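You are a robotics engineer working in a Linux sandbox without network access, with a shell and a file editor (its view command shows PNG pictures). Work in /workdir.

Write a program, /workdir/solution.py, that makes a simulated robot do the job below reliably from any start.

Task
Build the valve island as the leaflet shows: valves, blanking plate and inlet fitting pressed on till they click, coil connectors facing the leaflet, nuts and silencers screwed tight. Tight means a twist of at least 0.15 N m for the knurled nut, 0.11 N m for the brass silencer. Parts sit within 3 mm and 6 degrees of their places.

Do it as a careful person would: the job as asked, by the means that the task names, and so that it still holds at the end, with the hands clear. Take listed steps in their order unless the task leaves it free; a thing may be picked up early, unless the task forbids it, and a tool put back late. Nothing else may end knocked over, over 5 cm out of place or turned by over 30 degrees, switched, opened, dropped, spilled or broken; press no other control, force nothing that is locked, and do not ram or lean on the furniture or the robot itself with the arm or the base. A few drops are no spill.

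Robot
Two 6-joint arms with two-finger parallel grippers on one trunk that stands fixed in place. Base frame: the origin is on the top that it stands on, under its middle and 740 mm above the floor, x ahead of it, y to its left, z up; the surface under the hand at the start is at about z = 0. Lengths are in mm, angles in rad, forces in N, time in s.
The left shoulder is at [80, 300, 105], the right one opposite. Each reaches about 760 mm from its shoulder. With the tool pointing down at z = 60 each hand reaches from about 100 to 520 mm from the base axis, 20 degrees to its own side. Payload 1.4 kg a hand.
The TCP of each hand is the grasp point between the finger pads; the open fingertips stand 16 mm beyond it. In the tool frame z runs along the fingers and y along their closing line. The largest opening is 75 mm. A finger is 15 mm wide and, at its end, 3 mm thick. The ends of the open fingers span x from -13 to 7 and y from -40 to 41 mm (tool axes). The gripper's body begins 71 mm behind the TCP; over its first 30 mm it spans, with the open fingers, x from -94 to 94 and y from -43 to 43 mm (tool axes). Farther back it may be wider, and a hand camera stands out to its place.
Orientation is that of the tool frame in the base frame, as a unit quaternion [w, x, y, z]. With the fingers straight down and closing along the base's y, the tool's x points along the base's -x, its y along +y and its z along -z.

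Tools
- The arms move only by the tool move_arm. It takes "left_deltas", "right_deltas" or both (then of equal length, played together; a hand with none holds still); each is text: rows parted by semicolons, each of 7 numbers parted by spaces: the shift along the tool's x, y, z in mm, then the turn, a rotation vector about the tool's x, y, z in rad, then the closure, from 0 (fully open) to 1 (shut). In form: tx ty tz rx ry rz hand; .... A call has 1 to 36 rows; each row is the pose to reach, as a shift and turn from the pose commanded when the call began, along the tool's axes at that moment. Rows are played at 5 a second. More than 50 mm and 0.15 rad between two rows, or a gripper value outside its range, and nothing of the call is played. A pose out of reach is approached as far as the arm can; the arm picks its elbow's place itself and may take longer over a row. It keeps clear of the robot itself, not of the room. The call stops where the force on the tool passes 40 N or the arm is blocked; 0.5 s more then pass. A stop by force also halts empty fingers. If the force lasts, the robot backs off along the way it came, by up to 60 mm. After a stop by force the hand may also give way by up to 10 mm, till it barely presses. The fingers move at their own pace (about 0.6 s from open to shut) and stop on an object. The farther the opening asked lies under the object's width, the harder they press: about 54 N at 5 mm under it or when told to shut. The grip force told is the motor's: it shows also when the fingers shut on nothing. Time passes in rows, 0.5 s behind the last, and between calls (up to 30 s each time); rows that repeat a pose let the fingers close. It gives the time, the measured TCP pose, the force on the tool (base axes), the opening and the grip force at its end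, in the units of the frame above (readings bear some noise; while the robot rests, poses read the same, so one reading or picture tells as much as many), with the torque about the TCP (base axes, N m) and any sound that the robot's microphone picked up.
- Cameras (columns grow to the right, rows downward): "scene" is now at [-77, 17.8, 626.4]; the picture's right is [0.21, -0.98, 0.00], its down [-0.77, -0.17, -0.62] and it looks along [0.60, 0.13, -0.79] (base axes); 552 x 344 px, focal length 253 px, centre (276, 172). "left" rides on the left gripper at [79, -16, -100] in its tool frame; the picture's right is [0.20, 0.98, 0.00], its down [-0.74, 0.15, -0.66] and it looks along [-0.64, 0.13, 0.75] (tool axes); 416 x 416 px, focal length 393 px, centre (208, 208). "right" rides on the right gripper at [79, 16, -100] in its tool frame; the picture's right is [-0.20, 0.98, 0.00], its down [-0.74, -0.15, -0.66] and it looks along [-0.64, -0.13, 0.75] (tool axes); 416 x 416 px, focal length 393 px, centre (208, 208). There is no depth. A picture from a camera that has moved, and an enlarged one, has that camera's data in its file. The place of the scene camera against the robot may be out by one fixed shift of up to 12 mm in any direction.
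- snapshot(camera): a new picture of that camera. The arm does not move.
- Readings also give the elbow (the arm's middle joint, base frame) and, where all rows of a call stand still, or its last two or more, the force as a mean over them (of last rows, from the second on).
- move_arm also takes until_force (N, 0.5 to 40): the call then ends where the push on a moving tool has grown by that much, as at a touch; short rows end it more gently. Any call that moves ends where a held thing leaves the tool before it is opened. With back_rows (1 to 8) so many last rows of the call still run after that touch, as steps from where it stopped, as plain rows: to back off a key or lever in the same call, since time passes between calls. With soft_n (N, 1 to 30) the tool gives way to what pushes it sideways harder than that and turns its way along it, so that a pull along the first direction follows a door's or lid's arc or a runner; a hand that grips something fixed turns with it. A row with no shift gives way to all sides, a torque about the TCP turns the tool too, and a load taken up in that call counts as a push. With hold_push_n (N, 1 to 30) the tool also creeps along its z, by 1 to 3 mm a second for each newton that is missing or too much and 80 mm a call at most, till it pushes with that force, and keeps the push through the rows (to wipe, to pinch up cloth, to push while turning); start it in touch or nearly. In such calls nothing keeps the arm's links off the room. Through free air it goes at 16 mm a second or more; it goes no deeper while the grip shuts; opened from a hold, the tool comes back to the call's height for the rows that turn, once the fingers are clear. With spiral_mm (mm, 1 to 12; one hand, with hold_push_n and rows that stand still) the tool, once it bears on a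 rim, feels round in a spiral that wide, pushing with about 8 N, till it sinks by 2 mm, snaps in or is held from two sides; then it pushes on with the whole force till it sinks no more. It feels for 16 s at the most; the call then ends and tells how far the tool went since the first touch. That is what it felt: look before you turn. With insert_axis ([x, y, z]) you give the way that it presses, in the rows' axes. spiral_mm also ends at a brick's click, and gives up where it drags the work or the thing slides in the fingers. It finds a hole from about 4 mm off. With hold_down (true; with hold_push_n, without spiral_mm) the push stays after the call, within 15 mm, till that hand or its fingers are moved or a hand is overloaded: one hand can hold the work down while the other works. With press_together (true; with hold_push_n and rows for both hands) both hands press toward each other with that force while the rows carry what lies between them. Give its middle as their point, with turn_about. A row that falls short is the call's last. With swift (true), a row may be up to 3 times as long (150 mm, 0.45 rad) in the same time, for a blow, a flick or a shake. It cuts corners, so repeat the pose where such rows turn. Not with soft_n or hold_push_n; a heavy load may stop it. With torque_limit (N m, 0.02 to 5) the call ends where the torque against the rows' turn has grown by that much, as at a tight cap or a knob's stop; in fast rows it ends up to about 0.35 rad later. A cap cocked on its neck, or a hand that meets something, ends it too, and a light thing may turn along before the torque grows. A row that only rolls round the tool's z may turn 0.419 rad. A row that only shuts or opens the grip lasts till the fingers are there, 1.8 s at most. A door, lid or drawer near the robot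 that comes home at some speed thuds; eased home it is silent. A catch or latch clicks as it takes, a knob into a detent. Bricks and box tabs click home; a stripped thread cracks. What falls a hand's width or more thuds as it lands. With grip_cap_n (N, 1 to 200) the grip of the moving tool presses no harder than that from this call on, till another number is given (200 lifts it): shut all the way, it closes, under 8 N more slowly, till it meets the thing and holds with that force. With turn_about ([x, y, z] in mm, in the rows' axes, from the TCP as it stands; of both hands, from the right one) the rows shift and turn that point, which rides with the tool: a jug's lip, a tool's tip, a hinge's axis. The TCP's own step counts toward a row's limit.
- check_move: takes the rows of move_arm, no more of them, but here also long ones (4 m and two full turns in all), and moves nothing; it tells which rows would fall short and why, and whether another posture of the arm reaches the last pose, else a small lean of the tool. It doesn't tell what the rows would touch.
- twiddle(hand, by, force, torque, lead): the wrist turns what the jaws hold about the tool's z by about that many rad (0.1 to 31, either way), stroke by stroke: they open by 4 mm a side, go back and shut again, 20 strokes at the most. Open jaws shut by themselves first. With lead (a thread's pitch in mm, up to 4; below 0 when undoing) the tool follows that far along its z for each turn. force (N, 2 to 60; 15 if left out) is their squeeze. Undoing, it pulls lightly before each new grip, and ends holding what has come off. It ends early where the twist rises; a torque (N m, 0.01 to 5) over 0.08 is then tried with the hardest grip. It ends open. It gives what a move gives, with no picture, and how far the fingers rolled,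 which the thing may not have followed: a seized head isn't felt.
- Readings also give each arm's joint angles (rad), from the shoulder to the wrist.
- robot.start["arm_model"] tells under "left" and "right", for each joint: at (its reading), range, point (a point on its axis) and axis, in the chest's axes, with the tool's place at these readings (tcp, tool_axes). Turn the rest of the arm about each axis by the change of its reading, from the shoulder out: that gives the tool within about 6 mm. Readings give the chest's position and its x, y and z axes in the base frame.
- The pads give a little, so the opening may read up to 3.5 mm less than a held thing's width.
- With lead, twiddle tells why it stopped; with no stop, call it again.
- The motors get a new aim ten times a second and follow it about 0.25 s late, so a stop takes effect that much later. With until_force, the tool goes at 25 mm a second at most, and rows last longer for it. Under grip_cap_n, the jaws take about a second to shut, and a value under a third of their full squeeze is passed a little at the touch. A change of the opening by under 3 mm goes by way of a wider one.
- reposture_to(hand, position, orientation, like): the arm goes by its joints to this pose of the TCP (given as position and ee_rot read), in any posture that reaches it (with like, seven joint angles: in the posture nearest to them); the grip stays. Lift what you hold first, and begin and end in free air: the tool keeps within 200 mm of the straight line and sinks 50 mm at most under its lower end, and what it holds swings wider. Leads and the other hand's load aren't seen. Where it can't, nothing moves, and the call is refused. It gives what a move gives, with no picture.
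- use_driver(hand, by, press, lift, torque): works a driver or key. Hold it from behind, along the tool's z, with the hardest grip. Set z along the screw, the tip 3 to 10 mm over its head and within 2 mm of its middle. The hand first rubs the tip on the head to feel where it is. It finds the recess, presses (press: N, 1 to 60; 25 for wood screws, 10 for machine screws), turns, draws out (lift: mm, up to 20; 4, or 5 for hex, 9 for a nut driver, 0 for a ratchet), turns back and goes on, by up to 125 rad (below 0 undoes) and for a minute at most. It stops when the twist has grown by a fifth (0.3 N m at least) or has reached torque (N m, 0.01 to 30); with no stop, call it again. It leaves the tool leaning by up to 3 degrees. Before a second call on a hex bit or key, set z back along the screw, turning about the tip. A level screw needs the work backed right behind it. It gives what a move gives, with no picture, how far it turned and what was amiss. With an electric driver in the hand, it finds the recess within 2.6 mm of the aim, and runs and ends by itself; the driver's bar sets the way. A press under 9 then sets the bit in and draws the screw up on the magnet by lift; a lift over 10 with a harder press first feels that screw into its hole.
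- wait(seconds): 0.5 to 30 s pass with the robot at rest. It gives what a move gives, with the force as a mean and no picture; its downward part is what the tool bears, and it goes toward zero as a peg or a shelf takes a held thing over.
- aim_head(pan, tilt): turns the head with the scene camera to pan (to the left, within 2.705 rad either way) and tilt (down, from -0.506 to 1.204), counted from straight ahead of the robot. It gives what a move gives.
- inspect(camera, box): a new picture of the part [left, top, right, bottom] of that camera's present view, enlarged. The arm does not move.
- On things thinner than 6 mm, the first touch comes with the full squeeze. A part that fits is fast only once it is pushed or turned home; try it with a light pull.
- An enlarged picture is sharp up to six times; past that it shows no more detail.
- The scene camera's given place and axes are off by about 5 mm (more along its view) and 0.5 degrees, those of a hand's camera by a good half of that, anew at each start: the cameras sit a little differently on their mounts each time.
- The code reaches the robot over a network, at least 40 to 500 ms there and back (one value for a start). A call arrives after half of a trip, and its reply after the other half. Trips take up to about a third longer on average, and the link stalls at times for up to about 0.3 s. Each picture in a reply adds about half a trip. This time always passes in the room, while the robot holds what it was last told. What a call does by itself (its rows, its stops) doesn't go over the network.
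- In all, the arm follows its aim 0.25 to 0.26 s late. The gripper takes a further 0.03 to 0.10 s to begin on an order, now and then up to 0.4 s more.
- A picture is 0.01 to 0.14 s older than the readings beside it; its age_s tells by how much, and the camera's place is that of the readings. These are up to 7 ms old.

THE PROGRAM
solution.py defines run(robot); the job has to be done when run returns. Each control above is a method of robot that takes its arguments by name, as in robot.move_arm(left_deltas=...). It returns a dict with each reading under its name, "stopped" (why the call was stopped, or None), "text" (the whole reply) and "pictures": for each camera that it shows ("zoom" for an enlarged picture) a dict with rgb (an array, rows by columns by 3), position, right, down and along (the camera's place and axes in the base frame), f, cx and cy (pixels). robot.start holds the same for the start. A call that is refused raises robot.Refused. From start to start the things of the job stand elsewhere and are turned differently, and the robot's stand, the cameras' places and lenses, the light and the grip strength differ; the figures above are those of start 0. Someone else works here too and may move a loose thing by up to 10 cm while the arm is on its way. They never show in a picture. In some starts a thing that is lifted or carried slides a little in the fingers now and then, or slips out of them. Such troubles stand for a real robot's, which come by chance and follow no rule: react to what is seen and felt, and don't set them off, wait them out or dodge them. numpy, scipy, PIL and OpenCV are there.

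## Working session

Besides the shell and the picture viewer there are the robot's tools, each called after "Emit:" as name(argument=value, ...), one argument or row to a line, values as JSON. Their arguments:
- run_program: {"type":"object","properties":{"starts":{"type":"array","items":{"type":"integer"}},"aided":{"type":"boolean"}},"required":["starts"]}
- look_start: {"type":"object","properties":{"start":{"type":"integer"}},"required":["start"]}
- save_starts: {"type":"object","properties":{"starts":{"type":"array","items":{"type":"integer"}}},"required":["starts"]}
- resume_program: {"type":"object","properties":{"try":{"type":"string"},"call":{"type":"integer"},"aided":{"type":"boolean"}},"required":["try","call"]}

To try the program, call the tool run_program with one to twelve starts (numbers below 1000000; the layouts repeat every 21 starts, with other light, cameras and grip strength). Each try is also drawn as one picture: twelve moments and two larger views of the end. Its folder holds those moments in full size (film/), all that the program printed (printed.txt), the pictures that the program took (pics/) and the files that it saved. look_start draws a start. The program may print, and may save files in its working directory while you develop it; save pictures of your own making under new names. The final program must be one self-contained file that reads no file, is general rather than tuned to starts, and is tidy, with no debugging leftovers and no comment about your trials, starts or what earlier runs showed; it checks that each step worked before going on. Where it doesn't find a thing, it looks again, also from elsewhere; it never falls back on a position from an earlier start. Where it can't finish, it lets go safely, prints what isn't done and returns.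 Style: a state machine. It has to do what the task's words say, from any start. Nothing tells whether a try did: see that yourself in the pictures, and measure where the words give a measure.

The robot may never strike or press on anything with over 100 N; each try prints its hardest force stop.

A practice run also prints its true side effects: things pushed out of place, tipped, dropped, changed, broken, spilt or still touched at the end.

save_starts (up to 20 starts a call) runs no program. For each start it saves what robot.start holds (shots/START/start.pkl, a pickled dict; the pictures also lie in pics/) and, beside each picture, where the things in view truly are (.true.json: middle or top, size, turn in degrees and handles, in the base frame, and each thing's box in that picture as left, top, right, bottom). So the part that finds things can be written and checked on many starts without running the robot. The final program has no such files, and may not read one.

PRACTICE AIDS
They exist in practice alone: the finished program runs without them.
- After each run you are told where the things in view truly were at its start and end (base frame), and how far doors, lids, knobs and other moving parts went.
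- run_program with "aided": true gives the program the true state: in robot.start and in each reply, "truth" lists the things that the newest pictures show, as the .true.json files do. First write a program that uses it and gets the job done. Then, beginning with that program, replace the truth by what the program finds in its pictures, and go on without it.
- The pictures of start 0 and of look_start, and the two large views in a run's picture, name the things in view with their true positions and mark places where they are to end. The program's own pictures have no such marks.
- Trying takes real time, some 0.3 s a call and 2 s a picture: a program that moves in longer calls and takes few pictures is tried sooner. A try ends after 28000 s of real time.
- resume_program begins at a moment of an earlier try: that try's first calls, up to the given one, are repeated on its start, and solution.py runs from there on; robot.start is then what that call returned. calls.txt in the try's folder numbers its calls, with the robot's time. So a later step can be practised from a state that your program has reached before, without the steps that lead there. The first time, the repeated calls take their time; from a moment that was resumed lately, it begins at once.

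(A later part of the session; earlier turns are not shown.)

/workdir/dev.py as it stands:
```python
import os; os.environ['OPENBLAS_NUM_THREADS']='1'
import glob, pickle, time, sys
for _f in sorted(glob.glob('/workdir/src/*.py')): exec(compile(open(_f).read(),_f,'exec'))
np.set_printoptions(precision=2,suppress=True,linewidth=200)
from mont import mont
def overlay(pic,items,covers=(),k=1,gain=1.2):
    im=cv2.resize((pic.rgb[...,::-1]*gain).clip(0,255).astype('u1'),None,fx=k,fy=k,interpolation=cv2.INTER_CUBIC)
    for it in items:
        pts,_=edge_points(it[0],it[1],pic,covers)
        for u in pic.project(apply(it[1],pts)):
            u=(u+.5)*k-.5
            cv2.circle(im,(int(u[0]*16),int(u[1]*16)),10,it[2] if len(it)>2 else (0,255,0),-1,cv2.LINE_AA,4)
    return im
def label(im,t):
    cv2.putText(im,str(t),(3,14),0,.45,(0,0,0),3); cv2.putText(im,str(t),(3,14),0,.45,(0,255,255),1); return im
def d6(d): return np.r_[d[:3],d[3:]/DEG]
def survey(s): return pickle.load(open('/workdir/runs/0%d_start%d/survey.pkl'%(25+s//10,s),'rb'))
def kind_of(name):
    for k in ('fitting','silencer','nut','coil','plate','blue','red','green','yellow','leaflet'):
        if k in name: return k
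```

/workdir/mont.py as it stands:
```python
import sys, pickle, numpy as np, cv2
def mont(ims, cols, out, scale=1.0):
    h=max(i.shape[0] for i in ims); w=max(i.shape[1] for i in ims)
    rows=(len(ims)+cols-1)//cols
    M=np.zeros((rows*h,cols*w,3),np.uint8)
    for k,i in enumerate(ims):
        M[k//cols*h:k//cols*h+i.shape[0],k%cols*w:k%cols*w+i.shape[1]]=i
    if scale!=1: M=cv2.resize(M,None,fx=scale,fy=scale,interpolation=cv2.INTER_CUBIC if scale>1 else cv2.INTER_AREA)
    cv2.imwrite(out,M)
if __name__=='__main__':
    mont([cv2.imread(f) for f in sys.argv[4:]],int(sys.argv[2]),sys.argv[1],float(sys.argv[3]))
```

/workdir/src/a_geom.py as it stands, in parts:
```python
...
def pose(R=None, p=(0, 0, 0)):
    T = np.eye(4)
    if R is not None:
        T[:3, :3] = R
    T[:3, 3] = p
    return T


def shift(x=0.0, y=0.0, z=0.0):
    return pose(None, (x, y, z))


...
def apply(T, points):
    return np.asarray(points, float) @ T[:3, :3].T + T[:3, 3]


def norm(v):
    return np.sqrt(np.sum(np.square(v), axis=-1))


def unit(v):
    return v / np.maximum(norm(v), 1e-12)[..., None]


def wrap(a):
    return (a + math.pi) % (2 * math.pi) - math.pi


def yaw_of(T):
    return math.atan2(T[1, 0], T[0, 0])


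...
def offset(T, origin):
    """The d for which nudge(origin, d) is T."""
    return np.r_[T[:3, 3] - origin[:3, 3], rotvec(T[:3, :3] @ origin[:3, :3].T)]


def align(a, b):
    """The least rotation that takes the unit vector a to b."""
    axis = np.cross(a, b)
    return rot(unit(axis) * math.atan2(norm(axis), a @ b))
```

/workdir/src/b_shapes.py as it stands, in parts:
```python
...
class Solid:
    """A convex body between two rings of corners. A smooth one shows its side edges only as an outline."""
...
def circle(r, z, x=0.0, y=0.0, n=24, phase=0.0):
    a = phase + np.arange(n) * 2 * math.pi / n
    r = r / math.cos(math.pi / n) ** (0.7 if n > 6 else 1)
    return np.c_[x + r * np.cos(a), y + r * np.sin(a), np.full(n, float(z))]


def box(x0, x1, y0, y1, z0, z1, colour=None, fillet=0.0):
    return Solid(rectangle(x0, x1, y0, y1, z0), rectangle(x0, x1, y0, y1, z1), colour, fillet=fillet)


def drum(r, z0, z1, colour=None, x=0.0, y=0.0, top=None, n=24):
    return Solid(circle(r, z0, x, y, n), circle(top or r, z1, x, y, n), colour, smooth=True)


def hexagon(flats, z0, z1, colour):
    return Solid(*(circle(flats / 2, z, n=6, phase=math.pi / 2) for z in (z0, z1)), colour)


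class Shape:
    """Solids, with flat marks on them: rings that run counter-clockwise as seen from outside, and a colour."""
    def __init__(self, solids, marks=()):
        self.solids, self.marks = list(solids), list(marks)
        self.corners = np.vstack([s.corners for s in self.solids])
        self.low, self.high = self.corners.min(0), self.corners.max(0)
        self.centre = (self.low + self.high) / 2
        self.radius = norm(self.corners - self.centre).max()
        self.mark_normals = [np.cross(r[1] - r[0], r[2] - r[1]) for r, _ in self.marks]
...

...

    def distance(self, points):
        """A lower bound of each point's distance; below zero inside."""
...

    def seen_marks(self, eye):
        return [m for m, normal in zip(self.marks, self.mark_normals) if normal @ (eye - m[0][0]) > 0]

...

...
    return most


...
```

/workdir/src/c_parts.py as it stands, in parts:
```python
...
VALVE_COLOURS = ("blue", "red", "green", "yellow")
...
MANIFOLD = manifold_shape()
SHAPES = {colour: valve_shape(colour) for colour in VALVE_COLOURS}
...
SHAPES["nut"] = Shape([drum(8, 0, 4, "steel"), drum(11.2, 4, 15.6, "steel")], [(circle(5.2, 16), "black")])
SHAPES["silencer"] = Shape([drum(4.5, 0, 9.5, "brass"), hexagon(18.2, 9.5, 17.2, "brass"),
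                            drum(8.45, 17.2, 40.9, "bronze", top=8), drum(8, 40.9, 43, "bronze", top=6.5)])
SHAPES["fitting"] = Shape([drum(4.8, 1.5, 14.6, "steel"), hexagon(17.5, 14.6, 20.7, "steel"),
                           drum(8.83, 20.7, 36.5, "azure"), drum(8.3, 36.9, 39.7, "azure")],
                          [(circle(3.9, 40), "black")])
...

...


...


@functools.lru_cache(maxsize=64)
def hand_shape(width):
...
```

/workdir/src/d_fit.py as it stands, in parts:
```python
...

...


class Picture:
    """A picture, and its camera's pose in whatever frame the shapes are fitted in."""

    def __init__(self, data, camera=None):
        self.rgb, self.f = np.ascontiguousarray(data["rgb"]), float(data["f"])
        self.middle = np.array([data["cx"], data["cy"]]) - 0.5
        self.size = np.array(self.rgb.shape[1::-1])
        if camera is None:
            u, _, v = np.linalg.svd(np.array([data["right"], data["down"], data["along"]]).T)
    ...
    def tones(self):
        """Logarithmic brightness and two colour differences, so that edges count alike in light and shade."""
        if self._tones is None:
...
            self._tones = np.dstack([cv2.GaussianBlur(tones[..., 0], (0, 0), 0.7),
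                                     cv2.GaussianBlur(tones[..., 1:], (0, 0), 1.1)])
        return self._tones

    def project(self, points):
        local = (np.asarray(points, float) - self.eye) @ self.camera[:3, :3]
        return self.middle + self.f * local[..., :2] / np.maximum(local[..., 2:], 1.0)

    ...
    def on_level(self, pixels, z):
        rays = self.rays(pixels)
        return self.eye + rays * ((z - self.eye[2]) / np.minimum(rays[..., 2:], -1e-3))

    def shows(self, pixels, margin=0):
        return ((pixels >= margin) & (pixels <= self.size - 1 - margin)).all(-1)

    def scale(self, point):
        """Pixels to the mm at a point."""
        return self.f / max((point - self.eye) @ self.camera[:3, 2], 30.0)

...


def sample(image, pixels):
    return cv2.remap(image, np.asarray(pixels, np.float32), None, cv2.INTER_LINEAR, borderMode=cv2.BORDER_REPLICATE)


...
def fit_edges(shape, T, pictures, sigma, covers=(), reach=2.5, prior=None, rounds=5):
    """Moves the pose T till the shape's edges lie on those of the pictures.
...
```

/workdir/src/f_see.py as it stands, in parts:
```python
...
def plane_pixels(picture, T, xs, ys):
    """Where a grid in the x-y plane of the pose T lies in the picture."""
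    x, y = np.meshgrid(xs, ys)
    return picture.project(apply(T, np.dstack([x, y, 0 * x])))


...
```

View /workdir/tmp/a.png

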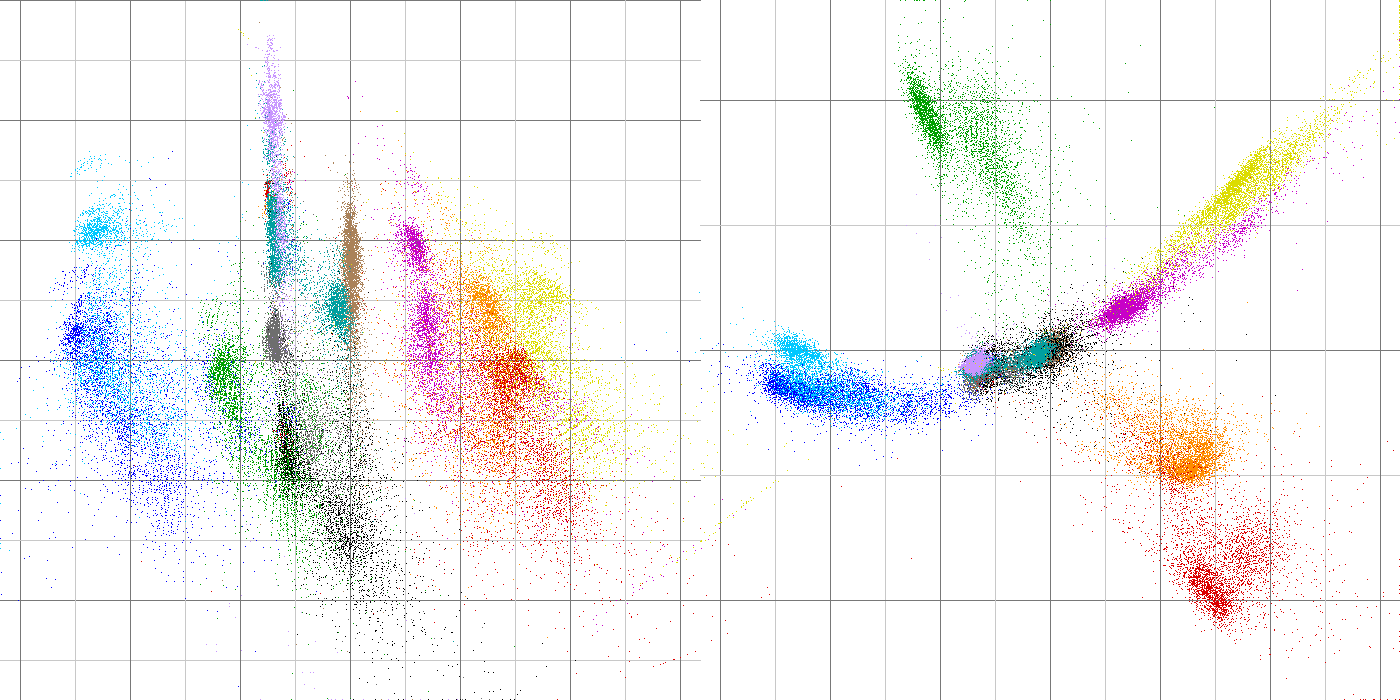

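```bash
cd /workdir; python3 - <<'E'
import re
b=open('src/b_shapes.py').read()
b=b.replace('''
    def distance(self, points):
        """A lower bound of each point's distance; below zero inside."""
        return (points @ self.planes[:, :3].T - self.planes[:, 3]).max(-1)
''','')
b=b.replace('''        self.mark_normals = [np.cross(r[1] - r[0], r[2] - r[1]) for r, _ in self.marks]
''','''        self.mark_normals = [np.cross(r[1] - r[0], r[2] - r[1]) for r, _ in self.marks]
        self.planes = np.vstack([s.planes for s in self.solids])
        self.first_planes = np.cumsum([0] + [len(s.planes) for s in self.solids[:-1]])
        self.stack_axis = np.ptp([s.centre for s in self.solids], axis=0).argmax()

    @functools.cached_property
    def rim(self):
        """Points all along the edges."""
        spacing = 3 + self.radius / 20
        points = np.vstack([np.linspace(a, b, int(norm(b - a) / spacing) + 2)
                            for s in self.solids for a, b in s.corners[s.edges[:, :2]]])
        points = np.vstack([self.corners, points])
        return points[np.unique(np.round(points / 2.5), axis=0, return_index=True)[1]]

    def distance(self, points):
        """A lower bound of each point's distance; below zero inside."""
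        return np.maximum.reduceat(self.planes[:, :3] @ points.T - self.planes[:, 3:], self.first_planes).min(0)
''')
b=b.rstrip()+'''


def gap(things, others, most=30.0):
    """The least distance between two lists of (shape, pose), as far as it is under most."""
    for (a, A), (b, B) in itertools.product(things, others):
        between = A[:3, :3] @ a.centre + A[:3, 3] - B[:3, :3] @ b.centre - B[:3, 3]
        if between @ between < (a.radius + b.radius + most) ** 2:
            D = inv(B) @ A
            for shape, points in ((b, apply(D, a.rim)), (a, (b.rim - D[:3, 3]) @ D[:3, :3])):
                points = points[((points > shape.low - max(most, 0)) & (points < shape.high + max(most, 0))).all(1)]
                if len(points):
                    most = min(most, shape.distance(points).min())
    return most


def lowest(things):
    return min((shape.corners @ T[2, :3]).min() + T[2, 3] for shape, T in things)


'''
open('src/b_shapes.py','w').write(b)

c=open('src/c_parts.py').read()
c=c.replace('''drum(4.5, 0, 9.5, "brass"), hexagon(18.2, 9.5, 17.2, "brass"),
                            drum(8.45, 17.2, 40.9, "brass", top=8), drum(8, 40.9, 43, "brass", top=6.5)''','''drum(4.5, 0, 9.5, "brass"), hexagon(18.2, 9.5, 17.2, "brass"),
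                            drum(8.45, 17.2, 40.9, "bronze", top=8), drum(8, 40.9, 43, "bronze", top=6.5)''')
c=c.replace('drum(8.83, 20.7, 36.5, "blue"), drum(8.3, 36.9, 39.7, "blue")','drum(8.83, 20.7, 36.5, "azure"), drum(8.3, 36.9, 39.7, "azure")')
c=c.replace('''@functools.lru_cache(maxsize=64)''','''MAIN_COLOUR = {"plate": "grey", "coil": "black", "nut": "steel", "silencer": "bronze", "fitting": "azure",
               **{colour: colour for colour in VALVE_COLOURS}}
ROUND = ("nut", "silencer", "fitting")

MANIFOLD_EXTRAS = Shape([box(-208, 208, -32, 32, 0, 9, "black"), box(-135, 89, -53, -38, 12, 32, "blue")])
RACK = Shape([box(-73, 73, -15, 15, 0, 28, "steel")], [(circle(5.75, 28, x), "black") for x in (-44, 0, 44)])
SHEET, SHEET_SLOPE = Shape([box(-210, 210, 0, 298, -1, 0)]), 60 * DEG
EASEL = Shape([Solid(*([(x, -2, 0), (x, 195, 0), (x, 195, 266), (x, 148, 266)] for x in (-210, 210)), "any")])
POLE = Shape([drum(50, 0, 12, n=12), box(-33, 33, -33, 33, 12, 75),
              Solid(circle(24, 0, n=8), circle(24, 560, -150, n=8))])


@functools.lru_cache(maxsize=None)
def rest_poses(kind):
    """The ways in which a part can lie on the table with its middle over the origin; upright comes first."""
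    ups = [(0, 0, 1), (1, 0, 0), (0, 0.51, -0.86) if kind in VALVE_COLOURS else (0, 1e-6, -1)]
    ups += [] if kind in ROUND else [(-1, 0, 0), (0, 1, 0), (0, -1, 0)]
    shape, turns = SHAPES[kind], [align(unit(np.array(up, float)), UP) for up in ups]
    return [pose(R, np.r_[-(R @ shape.centre)[:2], 0 if R[2, 2] == 1 else -lowest([(shape, pose(R))])]) for R in turns]


@functools.lru_cache(maxsize=64)''').replace('''[(circle(3.9, 40), "black")])

''','''[(circle(3.9, 40), "black")])''')
open('src/c_parts.py','w').write(c)

d=open('src/d_fit.py').read()
d=d.replace('''class Picture:''','''TONES = np.array([[0.33, 0.34, 0.33], [1.0, 0, -1.0], [-0.5, 1.0, -0.5]], np.float32).T


class Picture:''').replace('''            logs = np.log(self.rgb.astype(np.float32) + 14)
            tones = logs @ np.array([[0.33, 0.34, 0.33], [1.0, 0, -1.0], [-0.5, 1.0, -0.5]], np.float32).T
''','''            tones = np.log(self.rgb.astype(np.float32) + 14) @ TONES
''').replace('''self.camera[:3, 2], 30.0)
''','''self.camera[:3, 2], 30.0)

    def reduced(self, factor):
        rgb = cv2.resize(self.rgb, None, fx=factor, fy=factor, interpolation=cv2.INTER_AREA)
        cx, cy = (self.middle + 0.5) * factor
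        return Picture({"rgb": rgb, "f": self.f * factor, "cx": cx, "cy": cy}, self.camera)
''')
open('src/d_fit.py','w').write(d)
E
cat > src/g_parts.py <<'E'


# ----------------------------------------------------------------------------------------------------------
# Finding the loose parts
# ----------------------------------------------------------------------------------------------------------

# Each material's tones against the table's: in full light, in shade, and their spread.
MATERIALS = {
    "table": ((0.12, 0, 0), (-0.6, 0.02, 0), (0.12, 0.05, 0.03)),
    "white": ((0.45, -0.33, -0.03), (0.9, -0.35, -0.03), (0.18, 0.06, 0.03)),
    "steel": ((0.1, -0.37, -0.035), (-0.25, -0.1, -0.01), (0.28, 0.06, 0.03)),
    "grey": ((-0.3, -0.35, -0.05), (-0.8, -0.15, -0.03), (0.15, 0.06, 0.03)),
    "black": ((-0.8, -0.3, -0.04), (-1.5, 0.05, 0), (0.22, 0.13, 0.045)),
    "blue": ((-0.25, -1.25, -0.07), (-1.05, -0.7, -0.11), (0.25, 0.15, 0.06)),
    "azure": ((0.2, -1.15, 0), (-0.7, -1.0, -0.09), (0.2, 0.15, 0.06)),
    "green": ((-0.4, -0.58, 0.48), (-1.15, -0.2, 0.33), (0.25, 0.13, 0.1)),
    "red": ((-0.45, 0.7, -0.47), (-1.2, 0.9, -0.4), (0.25, 0.18, 0.07)),
    "orange": ((-0.1, 0.6, -0.24), (-0.9, 0.65, -0.17), (0.2, 0.15, 0.05)),
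    "yellow": ((-0.15, 0.75, 0.32), (-0.85, 1.1, 0.38), (0.25, 0.2, 0.08)),
    "bronze": ((0.15, 0.28, 0.08), (-0.8, 0.4, 0.09), (0.2, 0.07, 0.03)),
    "brass": ((-0.2, 0.5, 0.15), (-0.9, 0.9, 0.24), (0.3, 0.18, 0.06)),
}
COLOURLESS = ("white", "steel", "grey", "black")


def table_colour(picture, M):
    """The table's colour to this camera, taken from beside the manifold."""
    pixels = plane_pixels(picture, M, np.arange(-220, 221, 6), np.r_[-130:-70:4, 65:100:4]).reshape(-1, 2)
    colours = sample(picture.rgb, pixels[None, picture.shows(pixels)])[0] + 1.0
    colours = colours[colours[:, 0] > 0.6 * np.percentile(colours[:, 0], 80)]
    return np.median(colours, 0).astype(np.float32)


def fill(canvas, pixels, value):
    cv2.fillConvexPoly(canvas, cv2.convexHull((pixels.clip(-2e4, 2e4) * 16).astype(np.int32)), value, shift=4)


def disc(radius):
    return cv2.getStructuringElement(cv2.MORPH_ELLIPSE, (2 * int(radius) + 1,) * 2)


class Evidence:
    """For each material, a map of how much each pixel speaks for it (up to 1) or against it (down to -1)."""

    def __init__(self, picture, table, centre, known):
        self.picture = picture = picture.reduced(min(1.0, 0.8 / picture.scale(centre)))
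        self.scale = picture.scale(centre)
        ratio = picture.rgb / table
        tones = np.log(ratio + 0.05) @ TONES
        bare = (np.abs(tones[..., 1:]) < [0.12, 0.06]).all(-1, keepdims=True) * ratio[..., 1:2] ** 2 + np.float32(1e-5)
        window = (2 * int(45 * self.scale) + 1,) * 2
        tones = np.log((ratio * cv2.blur(bare, window)[..., None] / cv2.blur(ratio * bare + 1e-7, window) + 0.12) / 1.12) @ TONES
        likely = {}
        for name, (light, shade, spread) in MATERIALS.items():
            x, way = ((tones - light) / spread).astype(np.float32), np.float32(np.subtract(shade, light) / spread)
            x -= np.clip(x @ way / (way @ way), 0, 1)[..., None] * way
            likely[name] = (1 + np.sum(x * x, -1) / 5) ** -3
        best = np.max(list(likely.values()), 0) + 0.02
        table = likely.pop("table") / best
        self.for_, self.table = {name: p / best for name, p in likely.items()}, table
        self.covered = np.zeros(table.shape, bool)
        for shape, T, margin in known:
            self.explain(shape, T, margin)
        wide = cv2.morphologyEx(np.uint8((table < 0.5) & ~self.covered), cv2.MORPH_OPEN, disc(32 * self.scale))
        self.strike(cv2.dilate(wide, disc(3 * self.scale)) > 0, COLOURLESS)

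    def strike(self, mask, names):
        self.covered |= mask
        self.maps = {}
        for name in names:
            self.for_[name][mask] = 0

    def explain(self, shape, T, margin):
        """Takes away what a known thing accounts for."""
        for colour in {s.colour for s in shape.solids}:
            mask = np.zeros(self.table.shape, np.uint8)
            for solid in shape.solids:
                corners = apply(T, solid.corners)
                if solid.colour == colour and ((corners - self.picture.eye) @ self.picture.camera[:3, 2]).max() > 30:
                    fill(mask, self.picture.project(corners), 1)
            if mask.any():
                names = self.for_ if colour == "any" else (*COLOURLESS, colour or "black")
                self.strike(cv2.dilate(mask, disc(margin * self.scale + 0.5)) > 0, names)

    def __getitem__(self, name):
        if name not in self.maps:
            strange = (1 - np.maximum(self.for_[name], self.table)) * ~self.covered
            self.maps[name] = self.for_[name] - self.table - 0.3 * strange
        return self.maps[name]

    def match(self, shape, T, span=0.0):
        """Slides a shape over the table by up to span mm. Gives its best score in mm2, its area there and its pose."""
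        picture, n = self.picture, int(span * self.scale)
        eye, k = apply(inv(T), picture.eye), shape.stack_axis
        patches = [(s.corners, s.colour) for s in sorted(shape.solids, key=lambda s: -abs(eye[k] - s.centre[k]))]
        patches = [(picture.project(apply(T, corners)), name) for corners, name in patches + shape.seen_marks(eye)]
        pixels, names = np.vstack([p for p, _ in patches]), sorted({name for _, name in patches})
        corner = np.floor(pixels.min(0))
        size = (pixels.max(0) - corner + 2).clip(1, 400).astype(int)
        canvas = np.zeros(size[::-1], np.uint8)
        for patch, name in patches:
            fill(canvas, patch - corner, names.index(name) + 1)
        cut = np.c_[np.eye(2), n - corner]
        scores = sum(cv2.matchTemplate(cv2.warpAffine(self[name], cut, tuple(size + 2 * n), flags=cv2.INTER_NEAREST),
                                       np.float32(canvas == i + 1), cv2.TM_CCORR) for i, name in enumerate(names))
        middle = apply(T, shape.centre)
        moved = picture.on_level(picture.project(middle) + cv2.minMaxLoc(scores)[3] - n, middle[2]) - middle
        return scores.max() / self.scale ** 2, np.count_nonzero(canvas) / self.scale ** 2, shift(*moved) @ T

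    def seeds(self, kind):
        """The places over the table where there is a patch of this part's colour."""
        shape = SHAPES[kind]
        blurred = cv2.GaussianBlur(self[MAIN_COLOUR[kind]].clip(0), (0, 0), 0.25 * shape.radius * self.scale)
        peaks = (blurred > 0.3) & (blurred >= cv2.dilate(blurred, disc(0.7 * shape.radius * self.scale)))
        return self.picture.on_level(np.argwhere(peaks)[:, ::-1], min(0.7 * shape.high[2], 22))


class Sighting:
    """A part as one picture shows it."""

    def __init__(self, kind, T, score, quality):
        self.kind, self.T, self.score, self.quality = kind, T, score, quality


def guess_poses(evidence, kind, seed):
    """The few ways to lie near the seed that suit the picture's colours best."""
    shape, guesses = SHAPES[kind], []
    for rest in rest_poses(kind):
        yaws = [0] if kind in ROUND and abs(rest[2, 2]) > 0.9 else np.arange(12) * 30 * DEG
        guesses += [evidence.match(shape, pose(rz(yaw), seed * [1, 1, 0]) @ rest, 8 + 0.5 * shape.radius) for yaw in yaws]
    guesses.sort(key=lambda g: -g[0] * (1.1 if upright(g[2]) else 1))
    poses = []
    for score, area, T in guesses[:5]:
        if score > 0.15 * area and score > 0.75 * guesses[0][0]:
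            for step in (0,) if kind in ROUND and abs(T[2, 2]) > 0.9 else (10, 4):
                middle = apply(T, shape.centre)
                turned = [pose(rz(a * DEG), middle - rz(a * DEG) @ middle) @ T for a in {-step, 0, step}]
                T = max((evidence.match(shape, U, 5) for U in turned), key=lambda g: g[0])[2]
            if all(norm(offset(T, other)[3:]) > 15 * DEG for other in poses):
                poses.append(T)
    return poses


def upright(T):
    return T[2, 2] > 0.95


def find_parts(picture, table, kinds, centre, radius, known):
    """The parts of these kinds that lie on the table within a radius of the centre.

    known: (shape, pose, margin) of the things that are known to be there besides.
    """
    evidence, candidates, found = Evidence(picture, table, centre, known), [], []
    for kind in kinds:
        for seed in evidence.seeds(kind):
            if norm((seed - centre)[:2]) < radius:
                candidates += [(kind, fit_edges(SHAPES[kind], T, [picture], [3, 3, 0.5, 0.004, 0.004, 0.08], known,
                                                reach=3, rounds=4)) for T in guess_poses(evidence, kind, seed)]
    while candidates:
        sightings = []
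        for kind, fit in candidates:
            score, area, _ = evidence.match(SHAPES[kind], fit.T)
            trust = fit.support * (1 if upright(fit.T) else 0.88)
            sightings.append(Sighting(kind, fit.T, score * trust, score / area * trust))
        best = max(sightings, key=lambda s: s.score * (s.quality > 0.12))
        if best.quality <= 0.12:
            break
        found.append(best)
        evidence.explain(SHAPES[best.kind], best.T, 2)
        candidates = [(kind, fit) for kind, fit in candidates
                      if gap([(SHAPES[kind], fit.T)], [(SHAPES[best.kind], best.T)], 0) > -2
                      and norm(apply(fit.T, SHAPES[kind].centre) - apply(best.T, SHAPES[best.kind].centre)) > 10]
    return found
E
cat > t13.py <<'E'
from dev import *
TR=pickle.load(open('tmp/TR.pkl','rb')); LL=pickle.load(open('tmp/LL.pkl','rb'))
FOOT=Shape([box(-36,36,-100,100,0,8),drum(48,0,150,n=12)])
for s in map(int,sys.argv[1:]):
    D=survey(s); M=D['M']; dz=shift(z=-M[2,3]); M=dz@M; t0=time.time()
    for p in [D['man']]+[p for _,p in D['tiles']]: p.camera=dz@p.camera
    tab=table_colour(D['man'],M); L=LL[s]
    known=[(MANIFOLD,M,4),(MANIFOLD_EXTRAS,M,4),(RACK,M@shift(-97,122),4),(EASEL,pose(rz(yaw_of(L)),L[:3,3]*[1,1,0]),8),(POLE,pose(),12)]+[(FOOT,shift(60,y),12) for y in(-300,300)]
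    found=[]
    for (x,y),p in D['tiles']:
        new=find_parts(p,tab,SHAPES,apply(M,[x,y,0]),145,known+[(SHAPES[f.kind],f.T,3) for f in found]); p._tones=None
        for f in new: f.p=p
        found+=new
    out=[]; left=list(TR[s]); qs=[]
    for i,f in enumerate(found):
        c=apply(f.T,SHAPES[f.kind].centre); m=[a for a in left if a[0]==f.kind and norm(c[:2]-a[2]['centre'][:2])<25]
        bad=None
        if not m: bad='FALSE'
        else:
            left=[a for a in left if a is not m[0]]; t=m[0][2]; dy=0 if f.kind in ROUND else wrap(yaw_of(f.T)-t['yaw']*DEG)/DEG
            if upright(f.T)!=(t['tilt']<5): bad='REST'
            elif abs(dy)>6: bad='YAW%d'%dy
            elif f.quality<.25: bad='low'
        if bad: out.append('%s %s %.2f'%(bad,f.kind,f.quality)); u=f.p.project(c); im=overlay(f.p,[(SHAPES[f.kind],f.T)],k=2,gain=1.4); cv2.imwrite('tmp/e%02d_%d.png'%(s,i),label(cv2.getRectSubPix(im,(200,200),tuple(u*2)),'%d %s'%(s,out[-1])))
    for i,(k,_,t) in enumerate(left):
        p=min(D['tiles'],key=lambda a:norm(a[0]-apply(inv(M),t['centre'])[:2]))[1]
        cv2.imwrite('tmp/e%02d_m%d.png'%(s,i),label(cv2.getRectSubPix(overlay(p,[],k=2,gain=1.4),(200,200),tuple(p.project(t['centre'])*2)),'%d MISS %s'%(s,k)))
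    print(s,'%.1fs'%(time.time()-t0),out,'missed',[a[0] for a in left],flush=True)
E
rm -f tmp/e*.png; (python3 t13.py 0 1 2 3 4 5 6 7 8 9 > tmp/o1 2>&1 & python3 t13.py 10 11 12 13 14 15 16 17 18 19 > tmp/o2 2>&1; wait); cat tmp/o1 tmp/o2; python3 mont.py tmp/a.png 9 1 tmp/e*.png
```

```text
0 10.1s ['FALSE nut 0.27', 'FALSE nut 0.24', 'FALSE nut 0.16', 'FALSE nut 0.15', 'FALSE nut 0.12', 'FALSE plate 0.47', 'FALSE plate 0.30', 'FALSE coil 0.20', 'FALSE nut 0.14', 'FALSE plate 0.36', 'FALSE nut 0.14', 'low fitting 0.22', 'low nut 0.23', 'FALSE nut 0.26', 'FALSE plate 0.15', 'FALSE coil 0.18', 'FALSE nut 0.14'] missed []
1 8.9s ['FALSE nut 0.15', 'FALSE fitting 0.20', 'FALSE fitting 0.16', 'FALSE nut 0.17', 'low fitting 0.24', 'FALSE nut 0.32', 'FALSE nut 0.33', 'FALSE nut 0.14', 'FALSE coil 0.21'] missed ['plate', 'nut']
2 9.9s ['FALSE nut 0.53', 'FALSE nut 0.43', 'FALSE nut 0.35', 'FALSE nut 0.30', 'FALSE nut 0.35', 'FALSE nut 0.31', 'FALSE nut 0.27', 'FALSE nut 0.24', 'FALSE nut 0.15', 'FALSE nut 0.42', 'FALSE nut 0.40', 'FALSE nut 0.32', 'FALSE nut 0.33', 'FALSE nut 0.31', 'FALSE nut 0.32', 'FALSE nut 0.27', 'FALSE nut 0.27', 'FALSE nut 0.18', 'FALSE nut 0.15', 'FALSE nut 0.14', 'FALSE plate 0.25', 'FALSE nut 0.21', 'FALSE nut 0.20', 'FALSE nut 0.16', 'FALSE nut 0.12', 'FALSE fitting 0.25', 'FALSE fitting 0.16', 'REST nut 0.13', 'REST nut 0.14', 'low fitting 0.16', 'FALSE coil 0.37', 'FALSE coil 0.38', 'FALSE coil 0.37', 'FALSE coil 0.20', 'FALSE coil 0.41', 'FALSE coil 0.36', 'FALSE nut 0.14'] missed []
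3 9.4s ['FALSE nut 0.25', 'FALSE nut 0.15', 'FALSE nut 0.26', 'FALSE nut 0.19', 'FALSE nut 0.17', 'FALSE nut 0.13', 'FALSE plate 0.17', 'FALSE fitting 0.16', 'FALSE nut 0.21', 'FALSE fitting 0.15', 'FALSE nut 0.16', 'FALSE nut 0.14'] missed []
4 7.7s ['FALSE nut 0.29', 'FALSE nut 0.29', 'FALSE nut 0.27', 'low fitting 0.17', 'FALSE nut 0.23', 'FALSE fitting 0.22', 'FALSE plate 0.35', 'FALSE coil 0.14', 'FALSE plate 0.20'] missed []
5 7.9s ['FALSE plate 0.14', 'REST green 0.37', 'FALSE coil 0.15', 'FALSE coil 0.15', 'FALSE fitting 0.24', 'FALSE nut 0.26', 'low fitting 0.21', 'FALSE nut 0.14'] missed []
6 8.5s ['FALSE plate 0.26', 'FALSE coil 0.27', 'FALSE coil 0.36', 'FALSE plate 0.14', 'FALSE nut 0.12', 'FALSE plate 0.16', 'FALSE coil 0.12', 'FALSE nut 0.14', 'FALSE nut 0.23', 'FALSE fitting 0.34', 'FALSE nut 0.15', 'FALSE plate 0.45'] missed ['plate', 'green', 'nut']
7 11.6s ['FALSE plate 0.18', 'FALSE plate 0.23', 'FALSE nut 0.18', 'FALSE nut 0.15', 'FALSE nut 0.12', 'FALSE green 0.59', 'FALSE plate 0.33', 'FALSE nut 0.17', 'FALSE plate 0.33', 'FALSE plate 0.30', 'FALSE coil 0.18', 'FALSE yellow 0.40', 'low fitting 0.13', 'FALSE plate 0.19', 'FALSE nut 0.16', 'FALSE coil 0.24', 'FALSE nut 0.13'] missed ['green', 'yellow']
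8 7.5s ['FALSE fitting 0.18', 'FALSE fitting 0.16', 'FALSE nut 0.15', 'low nut 0.23', 'FALSE plate 0.42', 'FALSE coil 0.27', 'FALSE nut 0.17', 'FALSE nut 0.13', 'FALSE nut 0.13'] missed []
9 9.4s ['FALSE nut 0.31', 'FALSE nut 0.34', 'FALSE nut 0.28', 'FALSE nut 0.26', 'FALSE nut 0.20', 'FALSE nut 0.16', 'FALSE nut 0.13', 'FALSE plate 0.24', 'FALSE nut 0.31', 'FALSE nut 0.31', 'FALSE nut 0.32', 'FALSE nut 0.28', 'FALSE nut 0.29', 'FALSE nut 0.23', 'FALSE nut 0.15', 'FALSE nut 0.14', 'FALSE plate 0.18', 'FALSE coil 0.14', 'FALSE fitting 0.17', 'FALSE fitting 0.16', 'FALSE nut 0.26', 'FALSE nut 0.17', 'FALSE coil 0.20', 'FALSE coil 0.15'] missed []
10 9.2s ['FALSE nut 0.42', 'FALSE nut 0.18', 'FALSE nut 0.18', 'FALSE nut 0.14', 'FALSE plate 0.21', 'FALSE nut 0.27', 'FALSE nut 0.23', 'FALSE nut 0.13', 'FALSE fitting 0.24', 'FALSE nut 0.16', 'FALSE plate 0.12', 'FALSE coil 0.14', 'FALSE coil 0.13', 'FALSE coil 0.13', 'FALSE coil 0.18', 'FALSE coil 0.18', 'FALSE coil 0.18'] missed []
11 8.8s ['FALSE fitting 0.29', 'FALSE fitting 0.26', 'low fitting 0.25', 'FALSE nut 0.14', 'FALSE coil 0.28', 'FALSE coil 0.15'] missed []
12 10.0s ['FALSE plate 0.41', 'FALSE plate 0.37', 'FALSE coil 0.23', 'FALSE coil 0.20', 'FALSE coil 0.19', 'FALSE coil 0.16', 'FALSE plate 0.40', 'FALSE plate 0.25', 'FALSE coil 0.27', 'FALSE coil 0.17', 'low fitting 0.15', 'FALSE plate 0.24', 'FALSE nut 0.14', 'FALSE nut 0.20'] missed []
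13 9.4s ['FALSE nut 0.22', 'FALSE nut 0.22', 'FALSE nut 0.17', 'FALSE plate 0.13', 'FALSE nut 0.23', 'FALSE nut 0.12', 'FALSE plate 0.20', 'FALSE coil 0.16', 'FALSE nut 0.14', 'FALSE nut 0.13', 'FALSE fitting 0.34', 'FALSE nut 0.15', 'FALSE coil 0.18', 'FALSE plate 0.33', 'FALSE coil 0.17', 'FALSE coil 0.16', 'FALSE coil 0.23', 'FALSE coil 0.21', 'FALSE coil 0.17'] missed ['fitting']
14 7.8s ['FALSE nut 0.30', 'REST nut 0.24', 'FALSE nut 0.15', 'FALSE nut 0.14', 'low fitting 0.24', 'FALSE coil 0.23'] missed []
15 9.2s ['FALSE nut 0.42', 'FALSE nut 0.39', 'FALSE nut 0.21', 'FALSE nut 0.20', 'FALSE nut 0.18', 'FALSE nut 0.16', 'FALSE nut 0.14', 'FALSE plate 0.27', 'FALSE nut 0.30', 'FALSE nut 0.17', 'FALSE fitting 0.24', 'FALSE nut 0.14', 'FALSE nut 0.18', 'FALSE nut 0.12', 'FALSE plate 0.27', 'FALSE nut 0.15', 'FALSE coil 0.19', 'FALSE coil 0.12', 'FALSE nut 0.14'] missed []
16 8.5s ['FALSE plate 0.17', 'FALSE nut 0.23', 'FALSE nut 0.22', 'FALSE plate 0.22', 'FALSE nut 0.17', 'FALSE plate 0.39', 'FALSE nut 0.14', 'FALSE coil 0.33', 'FALSE nut 0.50', 'FALSE nut 0.42', 'FALSE nut 0.29', 'FALSE nut 0.27', 'FALSE nut 0.15', 'low fitting 0.23', 'FALSE nut 0.15'] missed ['coil', 'nut']
17 8.8s ['FALSE nut 0.29', 'FALSE nut 0.29', 'FALSE plate 0.19', 'FALSE nut 0.33', 'FALSE nut 0.27', 'FALSE nut 0.21', 'FALSE nut 0.21', 'FALSE nut 0.12', 'FALSE plate 0.21', 'FALSE nut 0.34', 'FALSE nut 0.25', 'FALSE nut 0.18', 'FALSE nut 0.20', 'FALSE fitting 0.22', 'FALSE nut 0.15', 'FALSE coil 0.31', 'FALSE nut 0.34', 'FALSE nut 0.32', 'FALSE nut 0.27', 'FALSE nut 0.26', 'FALSE nut 0.19', 'FALSE nut 0.13', 'FALSE coil 0.38', 'FALSE nut 0.32', 'FALSE nut 0.26', 'FALSE nut 0.23', 'FALSE nut 0.23', 'FALSE nut 0.14', 'FALSE nut 0.12'] missed []
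18 9.2s ['FALSE nut 0.46', 'FALSE nut 0.39', 'FALSE nut 0.33', 'FALSE nut 0.25', 'FALSE nut 0.21', 'FALSE nut 0.17', 'FALSE nut 0.17', 'FALSE plate 0.20', 'FALSE coil 0.26', 'FALSE nut 0.32', 'FALSE nut 0.35', 'FALSE nut 0.26', 'FALSE nut 0.23', 'FALSE plate 0.17', 'FALSE nut 0.13', 'FALSE fitting 0.22', 'REST nut 0.32', 'FALSE nut 0.17', 'FALSE nut 0.24', 'low nut 0.23', 'FALSE coil 0.20', 'FALSE coil 0.18', 'FALSE coil 0.17', 'FALSE coil 0.16', 'FALSE coil 0.25', 'FALSE coil 0.26', 'FALSE coil 0.19', 'FALSE nut 0.19'] missed ['fitting']
19 9.9s ['FALSE nut 0.45', 'FALSE nut 0.51', 'FALSE nut 0.36', 'FALSE nut 0.33', 'FALSE nut 0.29', 'FALSE nut 0.31', 'FALSE nut 0.20', 'FALSE nut 0.20', 'FALSE nut 0.19', 'FALSE nut 0.15', 'FALSE nut 0.32', 'FALSE nut 0.27', 'FALSE nut 0.29', 'FALSE nut 0.28', 'FALSE nut 0.25', 'FALSE nut 0.18', 'FALSE nut 0.14', 'FALSE plate 0.24', 'FALSE nut 0.31', 'FALSE nut 0.13', 'FALSE plate 0.22', 'REST nut 0.22', 'FALSE fitting 0.26', 'FALSE nut 0.16'] missed []
```

View /workdir/tmp/a.png

```text
read_image /workdir/tmp/a.png failed: ret.returncode=1, ret.stderr=b'convert: the picture is 1800x7600 pixels; each side may be at most 4096\n'
```

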